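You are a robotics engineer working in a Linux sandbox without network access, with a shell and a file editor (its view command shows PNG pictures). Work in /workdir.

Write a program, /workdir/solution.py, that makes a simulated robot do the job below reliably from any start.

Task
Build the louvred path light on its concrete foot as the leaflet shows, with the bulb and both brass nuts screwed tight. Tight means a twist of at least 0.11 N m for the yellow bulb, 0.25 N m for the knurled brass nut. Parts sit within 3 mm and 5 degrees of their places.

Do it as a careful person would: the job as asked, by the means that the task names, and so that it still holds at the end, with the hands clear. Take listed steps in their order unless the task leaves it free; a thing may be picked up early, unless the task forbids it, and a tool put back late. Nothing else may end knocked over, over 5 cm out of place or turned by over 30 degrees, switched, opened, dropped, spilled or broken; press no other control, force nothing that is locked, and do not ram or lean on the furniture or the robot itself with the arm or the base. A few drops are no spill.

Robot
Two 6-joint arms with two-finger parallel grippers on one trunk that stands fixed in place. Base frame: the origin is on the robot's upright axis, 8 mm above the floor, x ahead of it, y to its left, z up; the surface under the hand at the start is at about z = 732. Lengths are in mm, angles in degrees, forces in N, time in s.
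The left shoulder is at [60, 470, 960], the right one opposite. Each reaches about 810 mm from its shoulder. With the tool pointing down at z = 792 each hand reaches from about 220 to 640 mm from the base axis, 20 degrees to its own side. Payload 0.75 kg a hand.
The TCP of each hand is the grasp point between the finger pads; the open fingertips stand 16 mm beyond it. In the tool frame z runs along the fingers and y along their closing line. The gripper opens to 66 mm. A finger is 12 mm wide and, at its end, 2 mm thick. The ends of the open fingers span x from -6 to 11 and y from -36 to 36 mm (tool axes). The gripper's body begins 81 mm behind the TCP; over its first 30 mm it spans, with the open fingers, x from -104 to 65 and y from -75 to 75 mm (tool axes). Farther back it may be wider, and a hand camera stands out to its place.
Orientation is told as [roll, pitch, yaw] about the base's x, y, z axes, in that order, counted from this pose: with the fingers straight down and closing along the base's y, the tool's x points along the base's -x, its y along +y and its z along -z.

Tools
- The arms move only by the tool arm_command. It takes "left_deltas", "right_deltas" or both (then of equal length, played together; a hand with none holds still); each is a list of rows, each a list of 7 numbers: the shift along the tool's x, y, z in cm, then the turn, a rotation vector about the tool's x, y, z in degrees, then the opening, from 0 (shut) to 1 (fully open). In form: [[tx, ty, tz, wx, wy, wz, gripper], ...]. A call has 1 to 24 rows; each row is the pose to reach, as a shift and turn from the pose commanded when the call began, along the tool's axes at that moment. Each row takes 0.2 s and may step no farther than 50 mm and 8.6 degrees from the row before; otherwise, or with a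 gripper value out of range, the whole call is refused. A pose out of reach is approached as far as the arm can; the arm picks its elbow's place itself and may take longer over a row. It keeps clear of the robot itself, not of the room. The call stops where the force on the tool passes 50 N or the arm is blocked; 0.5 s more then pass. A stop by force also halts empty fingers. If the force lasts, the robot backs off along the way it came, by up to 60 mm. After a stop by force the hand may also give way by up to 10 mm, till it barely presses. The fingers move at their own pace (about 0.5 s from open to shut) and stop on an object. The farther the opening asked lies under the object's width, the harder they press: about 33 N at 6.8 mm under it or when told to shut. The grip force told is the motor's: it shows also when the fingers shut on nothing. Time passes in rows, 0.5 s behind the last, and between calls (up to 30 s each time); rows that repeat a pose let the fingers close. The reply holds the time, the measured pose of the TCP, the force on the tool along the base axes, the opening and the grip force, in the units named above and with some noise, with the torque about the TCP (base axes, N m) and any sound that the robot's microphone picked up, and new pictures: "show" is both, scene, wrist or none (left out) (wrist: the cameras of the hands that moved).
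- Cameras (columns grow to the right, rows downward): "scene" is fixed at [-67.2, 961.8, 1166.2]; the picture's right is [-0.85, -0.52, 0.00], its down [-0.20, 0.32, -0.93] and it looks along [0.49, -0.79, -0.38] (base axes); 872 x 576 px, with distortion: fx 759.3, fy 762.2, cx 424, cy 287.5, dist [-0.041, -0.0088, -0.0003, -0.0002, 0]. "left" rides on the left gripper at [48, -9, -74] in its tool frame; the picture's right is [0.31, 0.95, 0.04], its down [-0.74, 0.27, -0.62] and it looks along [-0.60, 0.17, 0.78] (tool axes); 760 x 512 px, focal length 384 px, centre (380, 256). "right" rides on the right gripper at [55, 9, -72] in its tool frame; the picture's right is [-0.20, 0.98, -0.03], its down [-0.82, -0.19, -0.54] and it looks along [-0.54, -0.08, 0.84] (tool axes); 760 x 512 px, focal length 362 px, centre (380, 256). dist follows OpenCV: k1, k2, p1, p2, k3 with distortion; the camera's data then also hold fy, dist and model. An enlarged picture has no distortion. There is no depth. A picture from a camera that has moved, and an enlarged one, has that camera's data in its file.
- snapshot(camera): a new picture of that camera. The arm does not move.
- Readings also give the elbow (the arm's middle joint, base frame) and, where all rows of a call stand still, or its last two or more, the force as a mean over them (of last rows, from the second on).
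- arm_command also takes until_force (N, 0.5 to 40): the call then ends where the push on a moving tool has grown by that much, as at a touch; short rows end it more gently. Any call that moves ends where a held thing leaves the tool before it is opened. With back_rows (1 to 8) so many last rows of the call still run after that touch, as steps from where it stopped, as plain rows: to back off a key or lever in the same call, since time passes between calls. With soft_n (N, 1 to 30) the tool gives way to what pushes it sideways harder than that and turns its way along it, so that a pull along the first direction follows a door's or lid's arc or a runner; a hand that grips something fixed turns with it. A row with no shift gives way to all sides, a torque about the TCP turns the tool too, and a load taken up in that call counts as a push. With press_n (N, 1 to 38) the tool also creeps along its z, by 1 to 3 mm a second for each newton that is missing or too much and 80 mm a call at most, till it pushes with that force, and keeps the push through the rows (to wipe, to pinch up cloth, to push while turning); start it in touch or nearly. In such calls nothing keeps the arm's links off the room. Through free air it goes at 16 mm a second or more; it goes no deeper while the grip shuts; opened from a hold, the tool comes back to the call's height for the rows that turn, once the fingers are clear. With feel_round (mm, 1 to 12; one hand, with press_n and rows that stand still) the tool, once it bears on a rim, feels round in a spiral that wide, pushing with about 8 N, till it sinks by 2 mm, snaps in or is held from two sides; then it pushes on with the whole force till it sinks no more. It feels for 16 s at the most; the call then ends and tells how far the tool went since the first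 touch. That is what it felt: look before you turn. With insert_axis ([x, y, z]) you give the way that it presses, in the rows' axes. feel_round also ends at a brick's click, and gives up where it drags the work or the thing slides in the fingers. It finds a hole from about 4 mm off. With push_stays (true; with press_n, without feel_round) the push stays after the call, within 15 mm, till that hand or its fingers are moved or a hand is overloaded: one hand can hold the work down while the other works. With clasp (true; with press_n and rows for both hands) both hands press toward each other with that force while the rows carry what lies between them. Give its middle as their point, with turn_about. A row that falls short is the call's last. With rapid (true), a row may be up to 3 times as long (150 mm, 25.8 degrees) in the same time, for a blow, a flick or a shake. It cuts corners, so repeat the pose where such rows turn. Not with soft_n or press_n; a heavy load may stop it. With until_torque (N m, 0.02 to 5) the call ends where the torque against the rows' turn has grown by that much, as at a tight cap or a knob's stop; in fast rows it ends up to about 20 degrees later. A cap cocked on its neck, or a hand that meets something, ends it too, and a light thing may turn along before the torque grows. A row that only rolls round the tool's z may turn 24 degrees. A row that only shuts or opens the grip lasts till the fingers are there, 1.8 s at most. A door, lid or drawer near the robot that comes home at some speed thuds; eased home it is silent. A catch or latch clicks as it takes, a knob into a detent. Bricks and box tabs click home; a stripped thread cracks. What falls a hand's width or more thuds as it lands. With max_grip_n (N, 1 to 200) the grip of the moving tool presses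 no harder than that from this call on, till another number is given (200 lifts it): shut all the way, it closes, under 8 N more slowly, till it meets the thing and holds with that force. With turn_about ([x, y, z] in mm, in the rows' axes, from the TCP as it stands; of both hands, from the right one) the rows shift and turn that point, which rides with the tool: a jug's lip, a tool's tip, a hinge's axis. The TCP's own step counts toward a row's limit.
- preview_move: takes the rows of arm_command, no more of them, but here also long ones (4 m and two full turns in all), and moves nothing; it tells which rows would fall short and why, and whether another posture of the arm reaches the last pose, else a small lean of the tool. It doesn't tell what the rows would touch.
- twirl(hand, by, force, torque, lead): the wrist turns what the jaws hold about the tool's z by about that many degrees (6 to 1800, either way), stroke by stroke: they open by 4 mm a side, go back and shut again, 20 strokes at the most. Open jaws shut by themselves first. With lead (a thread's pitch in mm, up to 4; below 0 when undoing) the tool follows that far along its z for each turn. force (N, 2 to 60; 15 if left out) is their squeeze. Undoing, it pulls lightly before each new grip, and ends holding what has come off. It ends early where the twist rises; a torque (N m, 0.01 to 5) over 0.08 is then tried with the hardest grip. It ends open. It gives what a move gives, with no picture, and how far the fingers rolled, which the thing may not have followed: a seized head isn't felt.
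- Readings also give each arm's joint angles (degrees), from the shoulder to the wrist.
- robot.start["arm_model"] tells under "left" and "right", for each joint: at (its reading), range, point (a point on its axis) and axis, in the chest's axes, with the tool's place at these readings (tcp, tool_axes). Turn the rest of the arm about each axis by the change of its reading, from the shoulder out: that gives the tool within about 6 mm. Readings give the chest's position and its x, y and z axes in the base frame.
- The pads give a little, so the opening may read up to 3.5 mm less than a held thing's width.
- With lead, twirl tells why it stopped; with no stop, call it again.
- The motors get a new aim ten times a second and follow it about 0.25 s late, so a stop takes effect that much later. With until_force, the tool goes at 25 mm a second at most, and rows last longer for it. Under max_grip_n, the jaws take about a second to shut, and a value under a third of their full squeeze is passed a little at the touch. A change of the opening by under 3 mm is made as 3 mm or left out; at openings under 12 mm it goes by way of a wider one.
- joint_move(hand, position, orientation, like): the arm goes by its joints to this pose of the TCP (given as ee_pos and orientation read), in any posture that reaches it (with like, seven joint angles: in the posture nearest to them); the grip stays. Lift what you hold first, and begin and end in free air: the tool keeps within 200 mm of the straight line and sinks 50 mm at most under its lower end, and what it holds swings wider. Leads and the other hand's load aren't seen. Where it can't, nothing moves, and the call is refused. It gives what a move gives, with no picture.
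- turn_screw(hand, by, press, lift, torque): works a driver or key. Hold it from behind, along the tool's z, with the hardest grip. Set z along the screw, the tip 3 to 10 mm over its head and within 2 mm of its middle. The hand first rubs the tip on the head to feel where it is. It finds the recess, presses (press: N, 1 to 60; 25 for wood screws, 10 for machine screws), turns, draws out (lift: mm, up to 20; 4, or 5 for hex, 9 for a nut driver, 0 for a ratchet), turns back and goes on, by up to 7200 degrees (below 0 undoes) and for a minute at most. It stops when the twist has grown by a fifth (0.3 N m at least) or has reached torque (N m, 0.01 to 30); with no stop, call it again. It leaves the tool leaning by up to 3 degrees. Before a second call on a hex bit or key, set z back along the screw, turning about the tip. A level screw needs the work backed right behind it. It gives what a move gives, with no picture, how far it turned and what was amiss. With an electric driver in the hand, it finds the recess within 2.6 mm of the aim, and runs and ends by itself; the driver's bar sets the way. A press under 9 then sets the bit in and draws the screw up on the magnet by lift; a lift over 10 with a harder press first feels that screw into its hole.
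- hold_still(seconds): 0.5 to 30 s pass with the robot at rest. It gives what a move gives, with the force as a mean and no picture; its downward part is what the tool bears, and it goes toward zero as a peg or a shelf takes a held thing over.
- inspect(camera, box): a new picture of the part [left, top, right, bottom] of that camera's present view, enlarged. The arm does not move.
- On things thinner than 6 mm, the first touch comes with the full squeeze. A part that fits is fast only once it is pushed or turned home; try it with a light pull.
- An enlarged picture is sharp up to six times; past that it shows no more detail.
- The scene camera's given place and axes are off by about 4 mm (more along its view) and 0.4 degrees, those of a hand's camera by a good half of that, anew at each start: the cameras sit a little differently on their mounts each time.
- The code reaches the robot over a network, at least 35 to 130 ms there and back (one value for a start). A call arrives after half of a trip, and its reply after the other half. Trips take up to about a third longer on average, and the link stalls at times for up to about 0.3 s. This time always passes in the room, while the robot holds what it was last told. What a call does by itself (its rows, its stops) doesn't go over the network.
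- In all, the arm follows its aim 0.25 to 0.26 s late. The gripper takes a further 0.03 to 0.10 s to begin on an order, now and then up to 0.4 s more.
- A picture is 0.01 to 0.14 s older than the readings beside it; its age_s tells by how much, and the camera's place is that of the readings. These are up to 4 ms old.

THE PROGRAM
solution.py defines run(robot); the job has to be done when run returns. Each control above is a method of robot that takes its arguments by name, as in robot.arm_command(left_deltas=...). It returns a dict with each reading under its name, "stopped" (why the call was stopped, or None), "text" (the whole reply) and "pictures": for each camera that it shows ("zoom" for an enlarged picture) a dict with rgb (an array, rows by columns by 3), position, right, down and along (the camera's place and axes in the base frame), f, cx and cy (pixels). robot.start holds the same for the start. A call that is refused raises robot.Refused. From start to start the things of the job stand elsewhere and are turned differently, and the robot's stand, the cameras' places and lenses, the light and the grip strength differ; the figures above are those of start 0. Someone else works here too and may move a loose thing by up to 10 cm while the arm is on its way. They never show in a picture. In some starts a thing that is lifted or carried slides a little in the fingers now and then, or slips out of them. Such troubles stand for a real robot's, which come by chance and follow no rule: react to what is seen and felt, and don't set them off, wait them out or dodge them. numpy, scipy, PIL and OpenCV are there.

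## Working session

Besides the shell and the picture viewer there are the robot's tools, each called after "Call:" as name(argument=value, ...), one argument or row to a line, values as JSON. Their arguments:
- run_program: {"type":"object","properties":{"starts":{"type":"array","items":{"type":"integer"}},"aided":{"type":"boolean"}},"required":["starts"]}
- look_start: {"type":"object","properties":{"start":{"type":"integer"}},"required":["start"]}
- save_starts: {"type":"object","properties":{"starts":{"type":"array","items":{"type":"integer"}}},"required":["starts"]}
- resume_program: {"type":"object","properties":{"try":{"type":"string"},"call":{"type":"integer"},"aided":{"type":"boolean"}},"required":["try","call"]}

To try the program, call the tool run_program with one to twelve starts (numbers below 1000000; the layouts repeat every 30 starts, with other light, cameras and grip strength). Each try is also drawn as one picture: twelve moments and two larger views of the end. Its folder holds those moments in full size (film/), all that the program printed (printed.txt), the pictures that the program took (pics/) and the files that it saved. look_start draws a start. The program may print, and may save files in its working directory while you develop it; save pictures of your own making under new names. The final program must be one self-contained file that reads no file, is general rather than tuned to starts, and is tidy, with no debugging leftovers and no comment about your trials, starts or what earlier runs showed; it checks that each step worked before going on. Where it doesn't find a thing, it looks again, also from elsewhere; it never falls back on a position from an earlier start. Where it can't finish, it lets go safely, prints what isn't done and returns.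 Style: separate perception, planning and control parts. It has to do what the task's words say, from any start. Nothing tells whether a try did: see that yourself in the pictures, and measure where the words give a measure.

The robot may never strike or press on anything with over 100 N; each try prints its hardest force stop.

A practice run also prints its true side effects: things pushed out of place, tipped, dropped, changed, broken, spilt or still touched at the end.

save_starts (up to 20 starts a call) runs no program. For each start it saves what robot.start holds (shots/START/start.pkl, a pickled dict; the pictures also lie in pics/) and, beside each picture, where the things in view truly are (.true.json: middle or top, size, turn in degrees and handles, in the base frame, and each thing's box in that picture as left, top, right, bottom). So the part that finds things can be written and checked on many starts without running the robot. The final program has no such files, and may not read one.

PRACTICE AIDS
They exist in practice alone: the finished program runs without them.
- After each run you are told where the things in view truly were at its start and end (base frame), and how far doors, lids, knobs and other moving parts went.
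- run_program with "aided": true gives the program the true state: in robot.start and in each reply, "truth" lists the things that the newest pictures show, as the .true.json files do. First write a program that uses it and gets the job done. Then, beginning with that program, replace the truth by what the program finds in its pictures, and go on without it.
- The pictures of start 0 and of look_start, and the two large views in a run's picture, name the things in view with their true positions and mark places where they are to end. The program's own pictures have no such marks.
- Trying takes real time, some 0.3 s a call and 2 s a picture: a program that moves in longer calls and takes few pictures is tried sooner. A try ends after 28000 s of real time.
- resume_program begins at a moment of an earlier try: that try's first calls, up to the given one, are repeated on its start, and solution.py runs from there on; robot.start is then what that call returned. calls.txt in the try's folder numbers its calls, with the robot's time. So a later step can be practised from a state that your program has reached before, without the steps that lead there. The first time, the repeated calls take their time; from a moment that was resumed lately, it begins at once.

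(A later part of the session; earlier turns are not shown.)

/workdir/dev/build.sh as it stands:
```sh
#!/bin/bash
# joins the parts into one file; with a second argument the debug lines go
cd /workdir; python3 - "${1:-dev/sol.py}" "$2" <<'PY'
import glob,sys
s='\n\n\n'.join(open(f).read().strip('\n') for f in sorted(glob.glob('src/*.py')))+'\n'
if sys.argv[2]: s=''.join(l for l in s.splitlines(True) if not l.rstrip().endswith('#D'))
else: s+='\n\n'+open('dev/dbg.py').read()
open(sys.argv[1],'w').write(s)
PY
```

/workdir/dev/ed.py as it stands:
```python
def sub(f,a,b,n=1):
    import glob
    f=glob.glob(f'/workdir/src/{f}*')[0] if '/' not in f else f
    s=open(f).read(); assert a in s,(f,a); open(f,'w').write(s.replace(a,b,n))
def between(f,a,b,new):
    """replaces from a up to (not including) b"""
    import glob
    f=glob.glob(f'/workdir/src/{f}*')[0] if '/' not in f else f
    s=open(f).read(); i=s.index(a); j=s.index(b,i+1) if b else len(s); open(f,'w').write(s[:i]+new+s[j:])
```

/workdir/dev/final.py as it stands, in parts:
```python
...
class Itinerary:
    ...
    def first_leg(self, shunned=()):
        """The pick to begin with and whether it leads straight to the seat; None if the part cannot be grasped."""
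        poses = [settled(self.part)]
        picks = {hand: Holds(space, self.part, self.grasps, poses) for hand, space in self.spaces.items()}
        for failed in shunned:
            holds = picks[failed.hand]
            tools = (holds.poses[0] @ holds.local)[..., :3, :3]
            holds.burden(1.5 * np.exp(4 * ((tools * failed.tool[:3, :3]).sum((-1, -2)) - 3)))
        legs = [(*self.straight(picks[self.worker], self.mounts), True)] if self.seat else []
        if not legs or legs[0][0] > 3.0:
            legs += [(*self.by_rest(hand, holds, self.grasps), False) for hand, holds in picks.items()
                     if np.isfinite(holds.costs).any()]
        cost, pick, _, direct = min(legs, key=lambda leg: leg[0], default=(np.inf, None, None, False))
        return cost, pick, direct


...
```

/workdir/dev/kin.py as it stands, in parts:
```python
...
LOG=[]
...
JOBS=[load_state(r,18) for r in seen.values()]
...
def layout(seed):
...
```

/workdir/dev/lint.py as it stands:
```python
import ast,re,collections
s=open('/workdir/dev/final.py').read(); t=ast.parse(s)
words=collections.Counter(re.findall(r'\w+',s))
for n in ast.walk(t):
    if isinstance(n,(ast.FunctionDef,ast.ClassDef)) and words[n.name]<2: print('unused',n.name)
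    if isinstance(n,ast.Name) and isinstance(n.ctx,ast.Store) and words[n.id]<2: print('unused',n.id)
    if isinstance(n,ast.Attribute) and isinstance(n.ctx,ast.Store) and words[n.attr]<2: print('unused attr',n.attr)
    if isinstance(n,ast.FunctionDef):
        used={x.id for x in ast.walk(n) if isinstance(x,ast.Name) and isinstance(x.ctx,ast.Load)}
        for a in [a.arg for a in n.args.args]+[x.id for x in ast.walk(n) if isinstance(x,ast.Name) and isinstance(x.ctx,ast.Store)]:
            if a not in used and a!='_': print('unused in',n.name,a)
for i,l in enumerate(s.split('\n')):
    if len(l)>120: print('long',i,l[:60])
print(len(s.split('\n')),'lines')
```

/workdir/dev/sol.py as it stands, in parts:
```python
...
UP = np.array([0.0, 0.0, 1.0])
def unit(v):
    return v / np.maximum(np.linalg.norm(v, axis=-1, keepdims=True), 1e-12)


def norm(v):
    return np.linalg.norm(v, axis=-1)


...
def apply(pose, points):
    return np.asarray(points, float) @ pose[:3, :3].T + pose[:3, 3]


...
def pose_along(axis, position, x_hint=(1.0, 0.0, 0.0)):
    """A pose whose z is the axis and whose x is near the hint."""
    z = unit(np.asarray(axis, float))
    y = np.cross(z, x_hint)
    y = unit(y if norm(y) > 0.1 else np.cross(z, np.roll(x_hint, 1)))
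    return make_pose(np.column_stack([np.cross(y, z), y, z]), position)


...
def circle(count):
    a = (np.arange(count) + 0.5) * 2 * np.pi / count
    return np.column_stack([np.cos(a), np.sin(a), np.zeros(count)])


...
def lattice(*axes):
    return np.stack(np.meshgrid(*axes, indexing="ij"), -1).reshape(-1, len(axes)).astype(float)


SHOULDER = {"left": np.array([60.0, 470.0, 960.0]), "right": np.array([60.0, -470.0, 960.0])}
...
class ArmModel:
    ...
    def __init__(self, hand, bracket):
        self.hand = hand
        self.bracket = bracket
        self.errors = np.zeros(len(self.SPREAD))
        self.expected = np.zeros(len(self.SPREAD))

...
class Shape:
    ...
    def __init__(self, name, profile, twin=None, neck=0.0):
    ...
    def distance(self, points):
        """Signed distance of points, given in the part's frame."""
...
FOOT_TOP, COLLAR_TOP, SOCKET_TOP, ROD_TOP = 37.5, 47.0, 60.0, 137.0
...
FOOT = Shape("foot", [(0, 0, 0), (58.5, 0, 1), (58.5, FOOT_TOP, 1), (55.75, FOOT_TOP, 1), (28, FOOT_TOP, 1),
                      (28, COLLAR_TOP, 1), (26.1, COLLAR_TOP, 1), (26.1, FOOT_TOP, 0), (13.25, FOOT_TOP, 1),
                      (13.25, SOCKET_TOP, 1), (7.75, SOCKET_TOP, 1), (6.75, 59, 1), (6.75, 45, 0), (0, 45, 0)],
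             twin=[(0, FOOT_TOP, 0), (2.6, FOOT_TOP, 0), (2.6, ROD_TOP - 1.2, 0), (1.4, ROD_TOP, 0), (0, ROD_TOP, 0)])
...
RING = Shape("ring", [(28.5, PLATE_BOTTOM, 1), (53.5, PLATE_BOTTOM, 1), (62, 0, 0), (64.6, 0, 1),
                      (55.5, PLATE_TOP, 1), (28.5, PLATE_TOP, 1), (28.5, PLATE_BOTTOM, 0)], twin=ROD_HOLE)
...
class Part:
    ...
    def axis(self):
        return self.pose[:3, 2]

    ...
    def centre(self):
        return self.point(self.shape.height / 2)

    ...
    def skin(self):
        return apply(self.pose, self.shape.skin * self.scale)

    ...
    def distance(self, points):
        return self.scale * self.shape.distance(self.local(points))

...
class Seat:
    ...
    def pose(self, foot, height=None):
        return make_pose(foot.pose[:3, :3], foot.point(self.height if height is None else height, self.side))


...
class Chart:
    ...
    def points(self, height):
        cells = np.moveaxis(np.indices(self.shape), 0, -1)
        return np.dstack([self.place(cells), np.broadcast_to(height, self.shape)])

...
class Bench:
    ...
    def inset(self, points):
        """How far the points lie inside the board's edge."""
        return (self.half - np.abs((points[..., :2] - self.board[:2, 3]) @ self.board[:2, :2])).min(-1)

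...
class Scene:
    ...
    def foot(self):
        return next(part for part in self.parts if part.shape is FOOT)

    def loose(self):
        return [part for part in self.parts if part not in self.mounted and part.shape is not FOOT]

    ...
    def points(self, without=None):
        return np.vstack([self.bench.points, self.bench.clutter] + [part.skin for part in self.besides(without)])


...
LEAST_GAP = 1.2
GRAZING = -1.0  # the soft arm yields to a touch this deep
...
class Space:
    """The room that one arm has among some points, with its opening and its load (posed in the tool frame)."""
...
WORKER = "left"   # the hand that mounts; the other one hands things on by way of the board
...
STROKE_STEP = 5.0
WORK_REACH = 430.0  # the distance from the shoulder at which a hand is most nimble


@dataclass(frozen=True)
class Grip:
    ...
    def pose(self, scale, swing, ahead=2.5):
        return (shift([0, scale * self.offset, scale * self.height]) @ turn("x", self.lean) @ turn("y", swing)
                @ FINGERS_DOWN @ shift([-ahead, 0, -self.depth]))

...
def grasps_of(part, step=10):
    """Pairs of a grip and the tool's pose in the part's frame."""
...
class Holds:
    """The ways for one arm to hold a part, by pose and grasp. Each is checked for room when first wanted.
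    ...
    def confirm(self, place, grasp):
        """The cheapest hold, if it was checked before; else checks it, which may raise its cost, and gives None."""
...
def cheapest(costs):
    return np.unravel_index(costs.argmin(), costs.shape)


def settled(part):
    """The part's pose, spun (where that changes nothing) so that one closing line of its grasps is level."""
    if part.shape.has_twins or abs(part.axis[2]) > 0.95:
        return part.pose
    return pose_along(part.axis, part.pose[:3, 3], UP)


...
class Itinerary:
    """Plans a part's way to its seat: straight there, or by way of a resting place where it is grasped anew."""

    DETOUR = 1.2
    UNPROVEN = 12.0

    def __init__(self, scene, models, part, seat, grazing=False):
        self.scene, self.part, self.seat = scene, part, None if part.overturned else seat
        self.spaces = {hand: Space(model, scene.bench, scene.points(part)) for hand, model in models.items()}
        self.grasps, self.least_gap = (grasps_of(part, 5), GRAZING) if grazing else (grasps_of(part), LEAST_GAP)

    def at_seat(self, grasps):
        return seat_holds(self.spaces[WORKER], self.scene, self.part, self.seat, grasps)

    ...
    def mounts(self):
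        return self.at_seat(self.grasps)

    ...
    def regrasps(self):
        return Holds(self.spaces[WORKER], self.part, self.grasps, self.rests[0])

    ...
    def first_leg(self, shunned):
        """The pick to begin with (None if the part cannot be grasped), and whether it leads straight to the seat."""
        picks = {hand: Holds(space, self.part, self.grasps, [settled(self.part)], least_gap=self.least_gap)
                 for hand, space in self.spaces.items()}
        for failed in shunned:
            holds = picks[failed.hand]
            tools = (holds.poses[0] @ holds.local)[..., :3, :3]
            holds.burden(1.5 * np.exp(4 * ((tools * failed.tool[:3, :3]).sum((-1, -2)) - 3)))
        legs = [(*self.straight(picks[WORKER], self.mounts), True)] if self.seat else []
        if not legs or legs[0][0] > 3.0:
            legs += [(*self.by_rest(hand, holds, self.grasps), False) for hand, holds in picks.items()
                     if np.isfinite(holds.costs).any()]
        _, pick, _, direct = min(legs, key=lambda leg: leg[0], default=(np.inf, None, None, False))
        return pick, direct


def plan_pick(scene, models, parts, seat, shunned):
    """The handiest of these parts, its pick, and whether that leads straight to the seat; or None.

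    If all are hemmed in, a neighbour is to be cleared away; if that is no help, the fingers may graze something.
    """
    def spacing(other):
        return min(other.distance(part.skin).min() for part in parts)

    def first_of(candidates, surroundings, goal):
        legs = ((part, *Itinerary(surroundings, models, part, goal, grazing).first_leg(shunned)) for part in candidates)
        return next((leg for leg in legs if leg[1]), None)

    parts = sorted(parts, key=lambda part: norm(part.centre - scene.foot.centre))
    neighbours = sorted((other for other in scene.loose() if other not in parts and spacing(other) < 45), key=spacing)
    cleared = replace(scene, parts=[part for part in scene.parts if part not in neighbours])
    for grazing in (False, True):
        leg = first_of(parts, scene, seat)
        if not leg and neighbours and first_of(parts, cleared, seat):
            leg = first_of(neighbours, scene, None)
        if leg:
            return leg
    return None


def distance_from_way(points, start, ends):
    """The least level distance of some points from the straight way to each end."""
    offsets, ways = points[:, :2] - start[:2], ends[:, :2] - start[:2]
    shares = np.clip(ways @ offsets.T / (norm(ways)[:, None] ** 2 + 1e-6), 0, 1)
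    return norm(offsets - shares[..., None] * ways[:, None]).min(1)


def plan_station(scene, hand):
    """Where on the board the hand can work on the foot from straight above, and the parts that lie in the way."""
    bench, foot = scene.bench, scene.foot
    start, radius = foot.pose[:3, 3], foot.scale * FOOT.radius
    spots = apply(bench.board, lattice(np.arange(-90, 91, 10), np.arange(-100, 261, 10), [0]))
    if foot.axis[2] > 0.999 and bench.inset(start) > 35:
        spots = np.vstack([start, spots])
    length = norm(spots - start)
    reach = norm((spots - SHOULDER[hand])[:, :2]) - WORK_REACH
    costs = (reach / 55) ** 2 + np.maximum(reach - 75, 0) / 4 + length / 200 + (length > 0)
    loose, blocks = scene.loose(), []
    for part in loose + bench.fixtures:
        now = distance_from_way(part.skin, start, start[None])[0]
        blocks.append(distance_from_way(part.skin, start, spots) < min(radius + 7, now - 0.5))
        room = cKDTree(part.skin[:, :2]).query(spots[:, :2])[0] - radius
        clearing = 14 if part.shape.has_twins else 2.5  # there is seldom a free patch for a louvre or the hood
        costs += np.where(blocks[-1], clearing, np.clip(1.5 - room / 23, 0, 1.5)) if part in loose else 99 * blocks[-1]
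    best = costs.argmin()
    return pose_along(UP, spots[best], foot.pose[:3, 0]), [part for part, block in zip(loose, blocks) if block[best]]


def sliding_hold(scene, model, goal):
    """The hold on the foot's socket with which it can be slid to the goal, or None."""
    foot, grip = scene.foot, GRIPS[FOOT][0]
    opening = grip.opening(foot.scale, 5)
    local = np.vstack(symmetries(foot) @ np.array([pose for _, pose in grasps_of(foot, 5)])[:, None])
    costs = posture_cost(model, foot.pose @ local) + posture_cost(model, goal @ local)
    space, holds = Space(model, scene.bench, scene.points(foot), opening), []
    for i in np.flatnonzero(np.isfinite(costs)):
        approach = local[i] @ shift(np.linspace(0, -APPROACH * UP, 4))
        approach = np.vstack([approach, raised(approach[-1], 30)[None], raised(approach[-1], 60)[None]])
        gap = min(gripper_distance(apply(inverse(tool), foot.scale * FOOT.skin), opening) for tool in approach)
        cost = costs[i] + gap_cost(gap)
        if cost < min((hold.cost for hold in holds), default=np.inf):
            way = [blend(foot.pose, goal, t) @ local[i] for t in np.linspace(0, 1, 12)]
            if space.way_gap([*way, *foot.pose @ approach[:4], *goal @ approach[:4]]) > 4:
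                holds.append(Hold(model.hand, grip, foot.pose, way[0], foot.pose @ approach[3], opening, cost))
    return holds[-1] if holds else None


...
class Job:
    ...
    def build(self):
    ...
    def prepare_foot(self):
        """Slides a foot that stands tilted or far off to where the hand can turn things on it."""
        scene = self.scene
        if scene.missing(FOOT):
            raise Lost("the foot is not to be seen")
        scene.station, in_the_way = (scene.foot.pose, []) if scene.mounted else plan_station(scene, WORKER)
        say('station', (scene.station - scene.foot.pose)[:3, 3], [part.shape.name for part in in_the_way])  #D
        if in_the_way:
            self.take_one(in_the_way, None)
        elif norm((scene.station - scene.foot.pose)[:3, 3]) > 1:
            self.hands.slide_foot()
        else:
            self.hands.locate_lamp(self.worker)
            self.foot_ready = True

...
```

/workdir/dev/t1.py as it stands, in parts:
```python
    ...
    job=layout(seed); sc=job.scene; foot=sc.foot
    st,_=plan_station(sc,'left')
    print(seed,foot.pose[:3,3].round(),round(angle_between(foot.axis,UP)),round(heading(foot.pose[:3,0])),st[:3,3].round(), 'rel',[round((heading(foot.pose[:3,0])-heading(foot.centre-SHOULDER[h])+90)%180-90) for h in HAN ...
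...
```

View /workdir/dev/m.png

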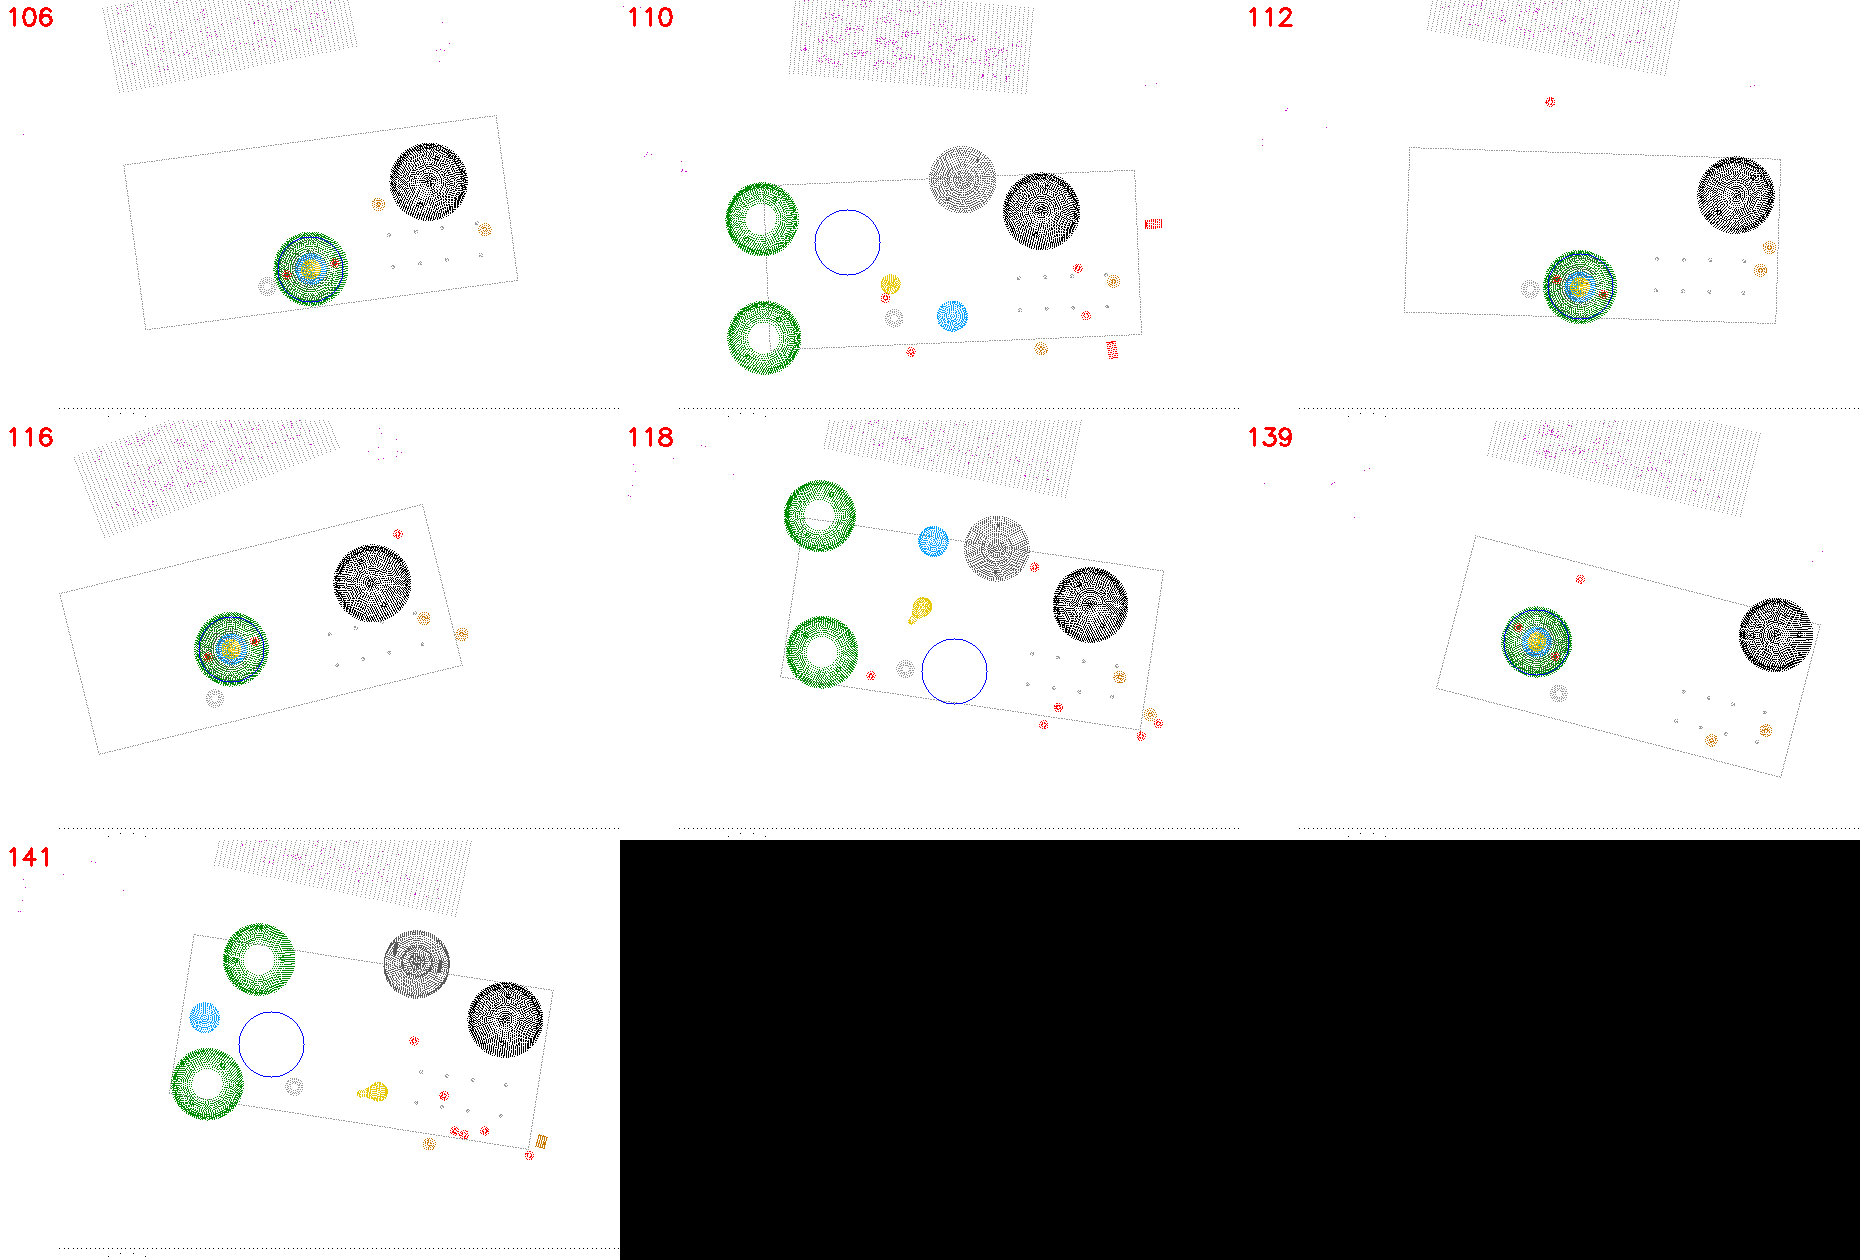

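```bash
pgrep -af 'kin.py|kv.py'; ls -la /workdir/dev/m.png
```

```text
-rw-r--r-- 1 agent agent 173478 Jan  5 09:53 /workdir/dev/m.png
```

```bash
cd /workdir/dev && export OMP_NUM_THREADS=1 && cat > t4.py <<'E'
from kin import *
sol.PATIENCE=1
job=layout(106)
try: job.build()
except Exception as e: print(e)
print(LOG[-6:])
sc=job.scene; p=[p for p in sc.loose() if p.shape is HOOD][0]
it=Itinerary(sc,job.models,p,job.to_do[0])
print(it.first_leg([])[0].hand)
poses,t=it.rests
for k in range(0,len(poses),9):
    R=Holds(it.spaces['left'],p,it.grasps,poses[k:k+9]); P=Holds(it.spaces['right'],p,it.grasps,poses[k:k+9])
    print(poses[k][:2,3].round(),round(t[k],2),[round(norm((poses[k][:3,3]-SHOULDER[h])[:2])) for h in HANDS],'put',P.costs.min().round(1),'regrasp',R.costs.min().round(1),(R.costs+it.mounts.costs.min(0)).min().round(1),(it.regrasps.costs[k:k+9]+it.mounts.costs.min(0)).min().round(1))
E
timeout 300 python3 t4.py
```

```text
no grasp of the hood leads on
['take tube [395.9 -41.1 757.9] 0.6 left True', 'station [0. 0. 0.] []', 'take hood [587.  -79.6 766.5] 0.8 right False', 'take hood [570.4 -78.5 766.7] 1.2 right False', 'take hood [570.4 -78.5 766.7] 1.2 right False', 'TROUBLE no grasp of the hood leads on']
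right
[512. 362.] 0.08 [465, 946] put inf regrasp 0.2 0.3 0.3
[463. 367.] 0.09 [416, 929] put inf regrasp 0.1 0.3 0.3
[542. 317.] 0.1 [506, 923] put inf regrasp 0.2 0.4 0.4
[414. 373.] 0.11 [367, 914] put inf regrasp 0.1 0.4 0.4
[543. 402.] 0.12 [488, 997] put inf regrasp 0.2 0.3 0.3
[560. 271.] 0.14 [538, 894] put inf regrasp 0.3 0.4 0.4
[481. 321.] 0.14 [446, 896] put inf regrasp 0.2 0.3 0.3
[ 612. -121.] 0.15 [809, 653] put 0.8 regrasp inf inf inf
[366. 366.] 0.16 [323, 891] put inf regrasp 0.2 0.4 0.4
[578. 225.] 0.17 [573, 867] put inf regrasp 0.4 0.5 0.5
[494. 408.] 0.17 [438, 979] put inf regrasp 0.2 0.3 0.3
[618. -72.] 0.19 [778, 685] put 1.2 regrasp inf inf inf
[593. 118.] 0.2 [638, 794] put inf regrasp 0.7 1.0 1.0
[432. 327.] 0.22 [398, 879] put inf regrasp 0.1 0.3 0.3
[585. 178.] 0.22 [601, 834] put inf regrasp 0.5 0.7 0.7
[573. 358.] 0.25 [525, 974] put inf regrasp 0.3 0.4 0.4
[511. 277.] 0.26 [491, 872] put inf regrasp 0.2 0.3 0.3
[445. 413.] 0.28 [389, 963] put inf regrasp 0.1 0.3 0.3
[ 607. -170.] 0.28 [842, 623] put 0.6 regrasp inf inf inf
[384. 320.] 0.41 [357, 854] put inf regrasp 0.1 0.4 0.4
[611.  72.] 0.41 [680, 773] put inf regrasp 1.2 1.5 1.5
[624. -23.] 0.42 [749, 719] put 1.8 regrasp inf inf inf
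[570. -78.] 0.55 [749, 643] put 0.7 regrasp inf inf inf
[ 653. -152.] 0.58 [859, 673] put 1.0 regrasp inf inf inf
[591. 312.] 0.58 [554, 945] put inf regrasp 0.3 0.4 0.4
[629.  26.] 0.58 [722, 755] put inf regrasp 1.9 2.5 2.5
[529. 231.] 0.89 [527, 843] put inf regrasp 0.3 0.4 0.4
[450. 281.] 1.02 [433, 846] put inf regrasp 0.2 0.3 0.3
```

```bash
cd /workdir/dev && export OMP_NUM_THREADS=1 && cat > t5.py <<'E'
from kin import *
for k,j in sorted(zip(seen,JOBS),key=lambda x:x[0]):
    sc=j.scene; st,w=plan_station(sc,'left'); print(k,sc.foot.pose[:2,3].round(),st[:2,3].round(),[p.shape.name for p in w])
E
python3 t5.py > r1.txt; python3 - <<'E'
from ed import *
sub('f','''    def __init__(self, scene, models, part, seat, grazing=False):''','''    def __init__(self, scene, models, part, seat, last_resort=False):''')
sub('f','''        self.grasps, self.least_gap = (grasps_of(part, 5), GRAZING) if grazing else (grasps_of(part), LEAST_GAP)
''','''        self.last_resort, self.grasps = last_resort, grasps_of(part, 5 if last_resort else 10)
''')
sub('f','''    """Plans a part's way to its seat: straight there, or by way of a resting place where it is grasped anew."""
''','''    """Plans a part's way to its seat: straight there, or by way of a resting place where it is grasped anew.

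    As a last resort the fingers may graze something, and a resting place may have no proven way on.
    """
''')
sub('f','''        picks = {hand: Holds(space, self.part, self.grasps, [settled(self.part)], least_gap=self.least_gap)
''','''        least_gap = GRAZING if self.last_resort else LEAST_GAP
        picks = {hand: Holds(space, self.part, self.grasps, [settled(self.part)], least_gap=least_gap)
''')
sub('f','''        _, pick, _, direct = min(legs, key=lambda leg: leg[0], default=(np.inf, None, None, False))
        return pick, direct
''','''        cost, pick, _, direct = min(legs, key=lambda leg: leg[0], default=(np.inf, None, None, False))
        return pick if direct or cost < self.UNPROVEN or self.last_resort else None, direct
''')
sub('f','''    If all are hemmed in, a neighbour is to be cleared away; if that is no help, the fingers may graze something.
''','''    If all are hemmed in, it is one of their neighbours that is to be cleared away.
''')
sub('f','''        legs = ((part, *Itinerary(surroundings, models, part, goal, grazing).first_leg(shunned)) for part in candidates)
        return next((leg for leg in legs if leg[1]), None)
''','''        for part in candidates:
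            pick, direct = Itinerary(surroundings, models, part, goal, last_resort).first_leg(shunned)
            if pick:
                return part, pick, direct
        return None
''')
sub('f','''        return min(other.distance(part.skin).min() for part in parts)
''','''        return min(other.distance(part.skin).min() - part.size for part in parts)
''')
sub('f','spacing(other) < 45)','spacing(other) < 30)')
sub('f','for grazing in (False, True):','for last_resort in (False, True):')
sub('f','''    best = costs.argmin()
    return pose_along(UP, spots[best]''','''    for part in loose:  # a far part is reached aslant, so the lamp must not stand before it
        if min(norm((shoulder - part.centre)[:2]) for shoulder in SHOULDER.values()) > STEEP_REACH:
            wrist = part.centre[:2] + 130 * unit((SHOULDER[WORKER] - part.centre)[:2])
            costs += np.clip((110 - norm(spots[:, :2] - wrist)) / 12, 0, 4)
    best = costs.argmin()
    return pose_along(UP, spots[best]''')
sub('f','''WORK_REACH = 430.0  # the distance from the shoulder at which a hand is most nimble
''','''WORK_REACH = 430.0   # the distance from the shoulder at which a hand is most nimble
STEEP_REACH = 620.0  # and up to which it comes at things from above
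''')
sub('f','''def plan_station(scene, hand):
    """Where on the board the hand can work''','''def plan_station(scene):
    """Where on the board the hand can work''')
sub('f','reach = norm((spots - SHOULDER[hand])[:, :2]) - WORK_REACH','reach = norm((spots - SHOULDER[WORKER])[:, :2]) - WORK_REACH')
sub('i','plan_station(scene, WORKER)','plan_station(scene)')
E
sed -i "s/plan_station(sc,'left')/plan_station(sc)/" t5.py; ./build.sh; python3 t5.py > r2.txt; diff r1.txt r2.txt; (timeout 300 python3 kin.py s 106 41 38 > a.txt & timeout 300 python3 kin.py s 139 112 57 > b.txt; wait); cat a.txt b.txt | cut -c1-150
```

```text
3c3
< 2 [498.  61.] [496. 215.] ['bulb']
---
> 2 [498.  61.] [416. 102.] []
8,9c8,9
< 7 [542. 137.] [493. 287.] []
< 8 [450. 104.] [403. 173.] []
---
> 7 [542. 137.] [481. 296.] []
> 8 [450. 104.] [459. 285.] []
12c12
< 11 [456. 213.] [435. 232.] []
---
> 11 [456. 213.] [405. 239.] []
15c15
< 14 [460. 126.] [384. 160.] []
---
> 14 [460. 126.] [354.  94.] []
17c17
< 16 [531. 204.] [474. 312.] []
---
> 16 [531. 204.] [442. 196.] []
19c19
< 18 [480.  30.] [426. 130.] []
---
> 18 [480.  30.] [361.  55.] ['jar']
106 ok 22s takes 20 ['70', '275', '275'] []
41 ok 51s takes 14 ['70', '275', '275'] []
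38 ok 18s takes 16 ['70', '275', '275'] []
139 FAIL the tube cannot be grasped 29s takes 12 ['70'] ['the tube cannot be grasped', 'the tube cannot be grasped', 'the tube cannot be grasped', 'th
112 FAIL the tube cannot be grasped 15s takes 11 ['70'] ['the tube cannot be grasped', 'the tube cannot be grasped', 'the tube cannot be grasped', 'th
57 ok 93s takes 24 ['70', '275', '275'] []
```

```bash
cd /workdir/dev && export OMP_NUM_THREADS=1 && head -8 /tmp/kin139.txt; head -4 /tmp/kin112.txt; python3 - <<'E'
from ed import *
between('f','def plan_station(','def sliding_hold(','''def can_grasp(bench, models, part, obstacle):
    """Whether a hand gets at the part past some points."""
    for model in models.values():
        holds = Holds(Space(model, bench, np.vstack([bench.points, obstacle])), part, grasps_of(part), [settled(part)])
        while np.isfinite(holds.costs.min()):
            if holds.confirm(*cheapest(holds.costs)):
                return True
    return False


def plan_station(scene, models):
    """Where on the board the hand can work on the foot from straight above, and the parts that lie in the way."""
    bench, foot = scene.bench, scene.foot
    start, radius = foot.pose[:3, 3], foot.scale * FOOT.radius
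    spots = apply(bench.board, lattice(np.arange(-90, 91, 10), np.arange(-100, 261, 10), [0]))
    if foot.axis[2] > 0.999 and bench.inset(start) > 35:
        spots = np.vstack([start, spots])
    length = norm(spots - start)
    reach = norm((spots - SHOULDER[WORKER])[:, :2]) - WORK_REACH
    costs = (reach / 55) ** 2 + np.maximum(reach - 75, 0) / 4 + length / 200 + (length > 0)
    loose, blocks = scene.loose(), {}
    for part in loose + bench.fixtures:
        now = distance_from_way(part.skin, start, start[None])[0]
        block = blocks[part] = distance_from_way(part.skin, start, spots) < min(radius + 7, now - 0.5)
        room = cKDTree(part.skin[:, :2]).query(spots[:, :2])[0] - radius
        clearing = 14 if part.shape.has_twins else 2.5  # there is seldom a free patch for a louvre or the hood
        costs += np.where(block, clearing, np.clip(1.5 - room / 23, 0, 1.5)) if part in loose else 99 * block

    # A far part is reached aslant, so the lamp must not stand before it.
    far = [part for part in loose if norm((part.centre - SHOULDER[WORKER])[:2]) > STEEP_REACH
           and can_grasp(bench, models, part, bench.clutter)]
    lamp = np.vstack([foot.scale * RING.radius * circle(60) + UP * z for z in np.linspace(0, ROD_TOP, 12)])
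    for _ in range(12):
        best = costs.argmin()
        if all(blocks[part][best] or can_grasp(bench, models, part, spots[best] + lamp) for part in far):
            break
        costs += 8 * (norm(spots - spots[best]) < 28)
    return pose_along(UP, spots[best], foot.pose[:3, 0]), [part for part in loose if blocks[part][best]]


''')
sub('f','STEEP_REACH = 620.0','STEEP_REACH = 560.0')
sub('i','plan_station(scene)','plan_station(scene, self.models)')
E
sed -i "s/plan_station(sc)/plan_station(sc,j.models)/" t5.py; ./build.sh; time python3 t5.py > r2.txt; diff r1.txt r2.txt; (timeout 300 python3 kin.py s 112 > a.txt & timeout 300 python3 kin.py s 139 > b.txt; wait); cat a.txt b.txt | cut -c1-150
```

```text
station [ 15.6 146.   -0.2] ['tube']
take tube [502.5 147.  768.4] 0.3 left False
station [ 15.6 146.   -0.2] []
slide left [494.1 164.4 754.4] [-0.  0.  0.]
station [0. 0. 0.] []
take bulb [322.  -34.6 771.3] 0.6 left True
sweep 70
take jar [394.7 168.9 797.3] 0.2 left True
station [-110.3   -1.4   -0. ] ['bulb']
take bulb [422.9 167.8 760.3] 0.3 left False
station [-110.3   -1.4   -0. ] []
slide left [383.1  82.4 743. ] [-0.   0.1  0. ]
3c3
< 2 [498.  61.] [496. 215.] ['bulb']
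---
> 2 [498.  61.] [416. 102.] []
112 FAIL the tube cannot be grasped 22s takes 11 ['70'] ['the tube cannot be grasped', 'the tube cannot be grasped', 'the tube cannot be grasped', 'th
139 ok 50s takes 20 ['70', '275', '275'] []
real	0m22.662s
user	0m21.138s
sys	0m1.462s
```

```bash
cd /workdir/dev && export OMP_NUM_THREADS=1 && cat > t6.py <<'E'
import kin
from kin import *
kin.RNG=np.random.default_rng(0)
for k,j in sorted(zip(seen,JOBS),key=lambda x:x[0])[int(sys.argv[1])::2]:
    j.stale=False; j.foot_ready=False; LOG.clear(); t=time.time()
    try: j.build(); r='ok'
    except Exception as e: r='FAIL %s'%e
    print(k,r,'%ds'%(time.time()-t),'takes',sum(l.startswith('take') for l in LOG),[l for l in LOG if l.startswith(('slide','TROUBLE'))][:3],flush=True)
E
(timeout 500 python3 t6.py 0 > a.txt & timeout 500 python3 t6.py 1 > b.txt; wait); sort -n a.txt b.txt | cut -c1-150; cd ..; dev/build.sh dev/final.py final; python3 dev/lint.py; dev/use; cat solution.py | head -20
```

```text
0 ok 19s takes 17 []
1 ok 22s takes 14 ['slide left [425.3 208.7 749.1] [ 0.  0. -0.]']
2 ok 32s takes 18 ['slide left [415.9 101.7 750.3] [-0.1  0.1  0. ]']
3 ok 26s takes 18 ['slide left [492.2 235.  754.4] [-0.  0.  0.]']
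4 ok 22s takes 15 []
5 ok 24s takes 17 ['slide left [406.7 186.4 751.1] [ 0. -0.  0.]']
6 ok 19s takes 13 []
7 ok 24s takes 17 ['slide left [492.7 287.2 743.2] [-0.1 -0.  -0. ]']
8 ok 24s takes 17 ['slide left [403.4 172.8 744.8] [-0.1  0.1  0. ]']
9 ok 18s takes 14 []
10 ok 15s takes 14 []
11 ok 21s takes 14 ['slide left [435.5 232.2 742.6] [ 0.   0.1 -0. ]']
12 ok 20s takes 15 ['slide left [440.9 227.6 749.8] [  0.4 -10.4   0.2]']
13 ok 25s takes 15 ['slide left [423.3 229.2 750. ] [ 0.   0.1 -0. ]']
14 ok 39s takes 14 ['slide left [383.9 160.5 756.5] [-0.   0.1  0. ]']
15 ok 40s takes 23 ['slide left [453.5 132.2 754. ] [-0.1  0.2  0. ]', 'slide left [441.7 124.5 754. ] [ 0.  0. -0.]']
16 ok 21s takes 16 ['slide left [473.9 312.3 758.5] [-0.   0.1  0. ]']
17 ok 38s takes 13 ['slide left [450.7 274.1 745.5] [0.1 0.1 0. ]']
18 ok 32s takes 19 ['slide left [425.6 130.1 743. ] [ 0.  0. -0.]']
19 ok 19s takes 15 ['slide left [423.  215.5 759.5] [-0.1  0.  -0. ]']
unused in edginess red
unused in edginess blue
unused in cue_volume layer
unused in cue_volume layer
2631 lines
import sys; sys.path.insert(0,'/workdir/dev')
import sol
def run(robot): sol.run(robot)
```

Call:
run_program(
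  starts=[72,75,79,92],
)

```text
start 72: the program ran to its end; ended at 1395 s after 1413 calls; force stops 0; side effects: none; picture: runs/060_start72/film.png
truly, at the start (base frame, mm): concrete lamp foot middle [599.0, 106.0, 817.0], turned 78.0 degrees; tinted lamp jar middle [476.0, 231.0, 793.0], turned 97.0 degrees; white spacer tube middle [272.0, -97.0, 753.0], turned -17.0 degrees; white spacer tube middle [369.0, 297.0, 764.0], turned 13.0 degrees; green louvre ring middle [326.0, 466.0, 759.0], turned -97.0 degrees; white spacer tube middle [418.0, -42.0, 764.0], turned -93.0 degrees; white spacer tube middle [444.0, 124.0, 764.0], turned -81.0 degrees; green louvre ring middle [547.0, 386.0, 759.0], turned 18.0 degrees; white spacer tube middle [500.0, 143.0, 764.0], turned -36.0 degrees; white spacer tube middle [270.0, -18.0, 753.0], turned 144.0 degrees; black lamp hood middle [512.0, -84.0, 773.0], turned 103.0 degrees; yellow bulb middle [300.0, 183.0, 767.0], turned 101.0 degrees; knurled brass nut middle [315.0, 129.0, 758.0], turned -17.0 degrees; knurled brass nut middle [384.0, -74.0, 758.0], turned -41.0 degrees; path light board middle [436.0, 181.0, 751.0], turned -88.0 degrees
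truly, at the end (base frame, mm): concrete lamp foot middle [446.0, 247.0, 819.0], turned 72.0 degrees; green louvre ring middle [446.0, 248.0, 841.0], turned -107.0 degrees; green louvre ring middle [446.0, 248.0, 810.0], turned 73.0 degrees; white spacer tube middle [432.0, 207.0, 833.0], turned 49.0 degrees; black lamp hood middle [446.0, 247.0, 886.0], turned 72.0 degrees; knurled brass nut middle [432.0, 206.0, 888.0], turned 2.0 degrees; knurled brass nut middle [459.0, 288.0, 888.0], turned -71.0 degrees; black lamp holder middle [533.0, 667.0, 767.0], turned -94.0 degrees; amber bulb middle [612.0, 662.0, 770.0], turned -94.0 degrees; black lamp holder middle [537.0, 734.0, 767.0], turned -94.0 degrees; four-hole block middle [572.0, 699.0, 748.0], turned -94.0 degrees; path light board middle [435.0, 182.0, 751.0], turned -88.0 degrees; amber bulb middle [616.0, 730.0, 770.0], turned -94.0 degrees
The path light is built; the bulb and both nuts are tight.

start 75: the program ran to its end; ended at 1752 s after 1633 calls; force stops 0; side effects: none; picture: runs/060_start75/film.png
truly, at the start (base frame, mm): concrete lamp foot middle [438.0, -48.0, 823.0], turned -85.0 degrees; tinted lamp jar middle [547.0, 118.0, 797.0], turned -138.0 degrees; white spacer tube middle [285.0, -303.0, 768.0], turned -104.0 degrees; white spacer tube middle [427.0, -338.0, 768.0], turned 128.0 degrees; green louvre ring middle [373.0, 246.0, 763.0], turned 125.0 degrees; white spacer tube middle [288.0, -102.0, 768.0], turned -49.0 degrees; white spacer tube middle [335.0, -228.0, 768.0], turned -37.0 degrees; green louvre ring middle [586.0, 274.0, 761.0], turned 131.0 degrees; white spacer tube middle [543.0, -100.0, 768.0], turned 143.0 degrees; white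 spacer tube middle [234.0, -306.0, 768.0], turned 106.0 degrees; black lamp hood middle [458.0, -247.0, 777.0], turned -37.0 degrees; yellow bulb middle [463.0, 60.0, 771.0], turned 141.0 degrees; knurled brass nut middle [290.0, -193.0, 762.0], turned -92.0 degrees; knurled brass nut middle [325.0, -293.0, 762.0], turned 147.0 degrees; path light board middle [436.0, -31.0, 755.0], turned -102.0 degrees; red work t-shirt middle [721.0, -390.0, 787.0], its own corners (two of the hem, then the upper outer ends) [[729.0, -297.0, 746.0], [738.0, -404.0, 744.0], [607.0, -290.0, 755.0], [791.0, -333.0, 744.0]], the middle of its top edge [672.0, -494.0, 747.0], 12% lying open
truly, at the end (base frame, mm): concrete lamp foot middle [433.0, 133.0, 823.0], turned -83.0 degrees; tinted lamp jar middle [433.0, 133.0, 834.0], turned -180.0 degrees; white spacer tube middle [428.0, 175.0, 836.0], turned 139.0 degrees; green louvre ring middle [433.0, 133.0, 814.0], turned 97.0 degrees; green louvre ring middle [433.0, 133.0, 845.0], turned 96.0 degrees; black lamp hood middle [434.0, 134.0, 889.0], turned 97.0 degrees; knurled brass nut middle [438.0, 90.0, 891.0], turned -61.0 degrees; knurled brass nut middle [428.0, 176.0, 891.0], turned -156.0 degrees; black lamp holder middle [610.0, 526.0, 771.0], turned -133.0 degrees; amber bulb middle [668.0, 472.0, 774.0], turned -133.0 degrees; four-hole block middle [660.0, 525.0, 752.0], turned -133.0 degrees; amber bulb middle [714.0, 521.0, 774.0], turned -133.0 degrees; red work t-shirt middle [721.0, -390.0, 787.0], its own corners (two of the hem, then the upper outer ends) [[729.0, -297.0, 746.0], [738.0, -404.0, 744.0], [607.0, -290.0, 755.0], [791.0, -333.0, 744.0]], the middle of its top edge [672.0, -494.0, 747.0], 12%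 lying open
The path light is built; the bulb and both nuts are tight.

start 79: the program ran to its end; ended at 1510 s after 1335 calls; force stops 0; side effects: none; picture: runs/060_start79/film.png
truly, at the start (base frame, mm): concrete lamp foot middle [640.0, 231.0, 831.0], turned 21.0 degrees; tinted lamp jar middle [395.0, 92.0, 804.0], turned 86.0 degrees; white spacer tube middle [437.0, -106.0, 775.0], turned -133.0 degrees; white spacer tube middle [477.0, 17.0, 775.0], turned 136.0 degrees; green louvre ring middle [328.0, 513.0, 769.0], turned -126.0 degrees; white spacer tube middle [409.0, 43.0, 775.0], turned -125.0 degrees; white spacer tube middle [315.0, 341.0, 775.0], turned 114.0 degrees; green louvre ring middle [565.0, 555.0, 765.0], turned -8.0 degrees; white spacer tube middle [416.0, 10.0, 775.0], turned -145.0 degrees; white spacer tube middle [536.0, 129.0, 775.0], turned 45.0 degrees; black lamp hood middle [631.0, 50.0, 783.0], turned 91.0 degrees; yellow bulb middle [519.0, 320.0, 778.0], turned 119.0 degrees; knurled brass nut middle [494.0, -145.0, 756.0], turned -127.0 degrees; knurled brass nut middle [531.0, -60.0, 768.0], turned -170.0 degrees; path light board middle [495.0, 219.0, 761.0], turned -75.0 degrees
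truly, at the end (base frame, mm): concrete lamp foot middle [413.0, 214.0, 831.0], turned 18.0 degrees; green louvre ring middle [414.0, 214.0, 822.0], turned -163.0 degrees; green louvre ring middle [413.0, 214.0, 853.0], turned -163.0 degrees; black lamp hood middle [413.0, 213.0, 899.0], turned 18.0 degrees; yellow bulb middle [413.0, 214.0, 835.0], turned 126.0 degrees; knurled brass nut middle [455.0, 228.0, 901.0], turned 11.0 degrees; knurled brass nut middle [370.0, 201.0, 901.0], turned 63.0 degrees; amber bulb middle [535.0, 709.0, 780.0], turned -110.0 degrees; black lamp holder middle [458.0, 737.0, 778.0], turned -110.0 degrees; path light board middle [494.0, 219.0, 761.0], turned -75.0 degrees; four-hole block middle [506.0, 756.0, 758.0], turned -110.0 degrees; black lamp holder middle [482.0, 802.0, 778.0], turned -110.0 degrees
The path light is built; the bulb and both nuts are tight.

start 92: the program ran to its end; ended at 1517 s after 1384 calls; force stops 0; side effects: none; picture: runs/060_start92/film.png
truly, at the start (base frame, mm): concrete lamp foot middle [503.0, 60.0, 825.0], turned -102.0 degrees; tinted lamp jar middle [642.0, 125.0, 797.0], turned -37.0 degrees; white spacer tube middle [402.0, -204.0, 766.0], turned -14.0 degrees; white spacer tube middle [351.0, -116.0, 766.0], turned 102.0 degrees; green louvre ring middle [448.0, 356.0, 760.0], turned 52.0 degrees; white spacer tube middle [626.0, 26.0, 766.0], turned 39.0 degrees; white spacer tube middle [427.0, -51.0, 766.0], turned 12.0 degrees; green louvre ring middle [647.0, 353.0, 760.0], turned -65.0 degrees; white spacer tube middle [366.0, -46.0, 766.0], turned 7.0 degrees; white spacer tube middle [520.0, -253.0, 766.0], turned -38.0 degrees; black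 lamp hood middle [595.0, -155.0, 775.0], turned -151.0 degrees; yellow bulb middle [490.0, 205.0, 766.0], turned 146.0 degrees; knurled brass nut middle [329.0, 58.0, 750.0], turned 88.0 degrees; knurled brass nut middle [451.0, -191.0, 759.0], turned 140.0 degrees; path light board middle [509.0, 75.0, 752.0], turned -96.0 degrees
truly, at the end (base frame, mm): concrete lamp foot middle [416.0, 101.0, 825.0], turned -97.0 degrees; tinted lamp jar middle [416.0, 101.0, 837.0], turned -100.0 degrees; white spacer tube middle [422.0, 146.0, 839.0], turned 56.0 degrees; green louvre ring middle [415.0, 101.0, 815.0], turned -97.0 degrees; green louvre ring middle [416.0, 101.0, 848.0], turned -98.0 degrees; white spacer tube middle [422.0, 147.0, 806.0], turned -26.0 degrees; white spacer tube middle [422.0, 147.0, 872.0], turned -54.0 degrees; black lamp hood middle [417.0, 102.0, 896.0], turned -97.0 degrees; knurled brass nut middle [410.0, 56.0, 898.0], turned 106.0 degrees; knurled brass nut middle [421.0, 147.0, 898.0], turned 68.0 degrees; black lamp holder middle [708.0, 593.0, 769.0], turned -64.0 degrees; black lamp holder middle [740.0, 529.0, 769.0], turned -64.0 degrees
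The path light is built; the bulb and both nuts are tight.
```

```bash
cd /workdir && dev/sm 060 | cut -c1-200 | head -50; grep -h "tight" runs/060*/printed.txt | cut -c1-150 | head -30
```

```text
== 72
110 TROUBLE the bulb has moved
== 75
381 tight? 45 0.18 7
1250 tight? 30 0.31 22
1620 tight? 30 0.37 33
== 79
65 TROUBLE the bulb is not where it was
84    gone bulb (521.2 317.2 776.4) -0.04
== 92
421 TROUBLE the fingers did not get round the ring
552 TROUBLE the ring did not go onto its seat
1064 tight? 30 0.34 33
The path light is built; the bulb and both nuts are tight.
The path light is built; the bulb and both nuts are tight.
The path light is built; the bulb and both nuts are tight.
The path light is built; the bulb and both nuts are tight.
```

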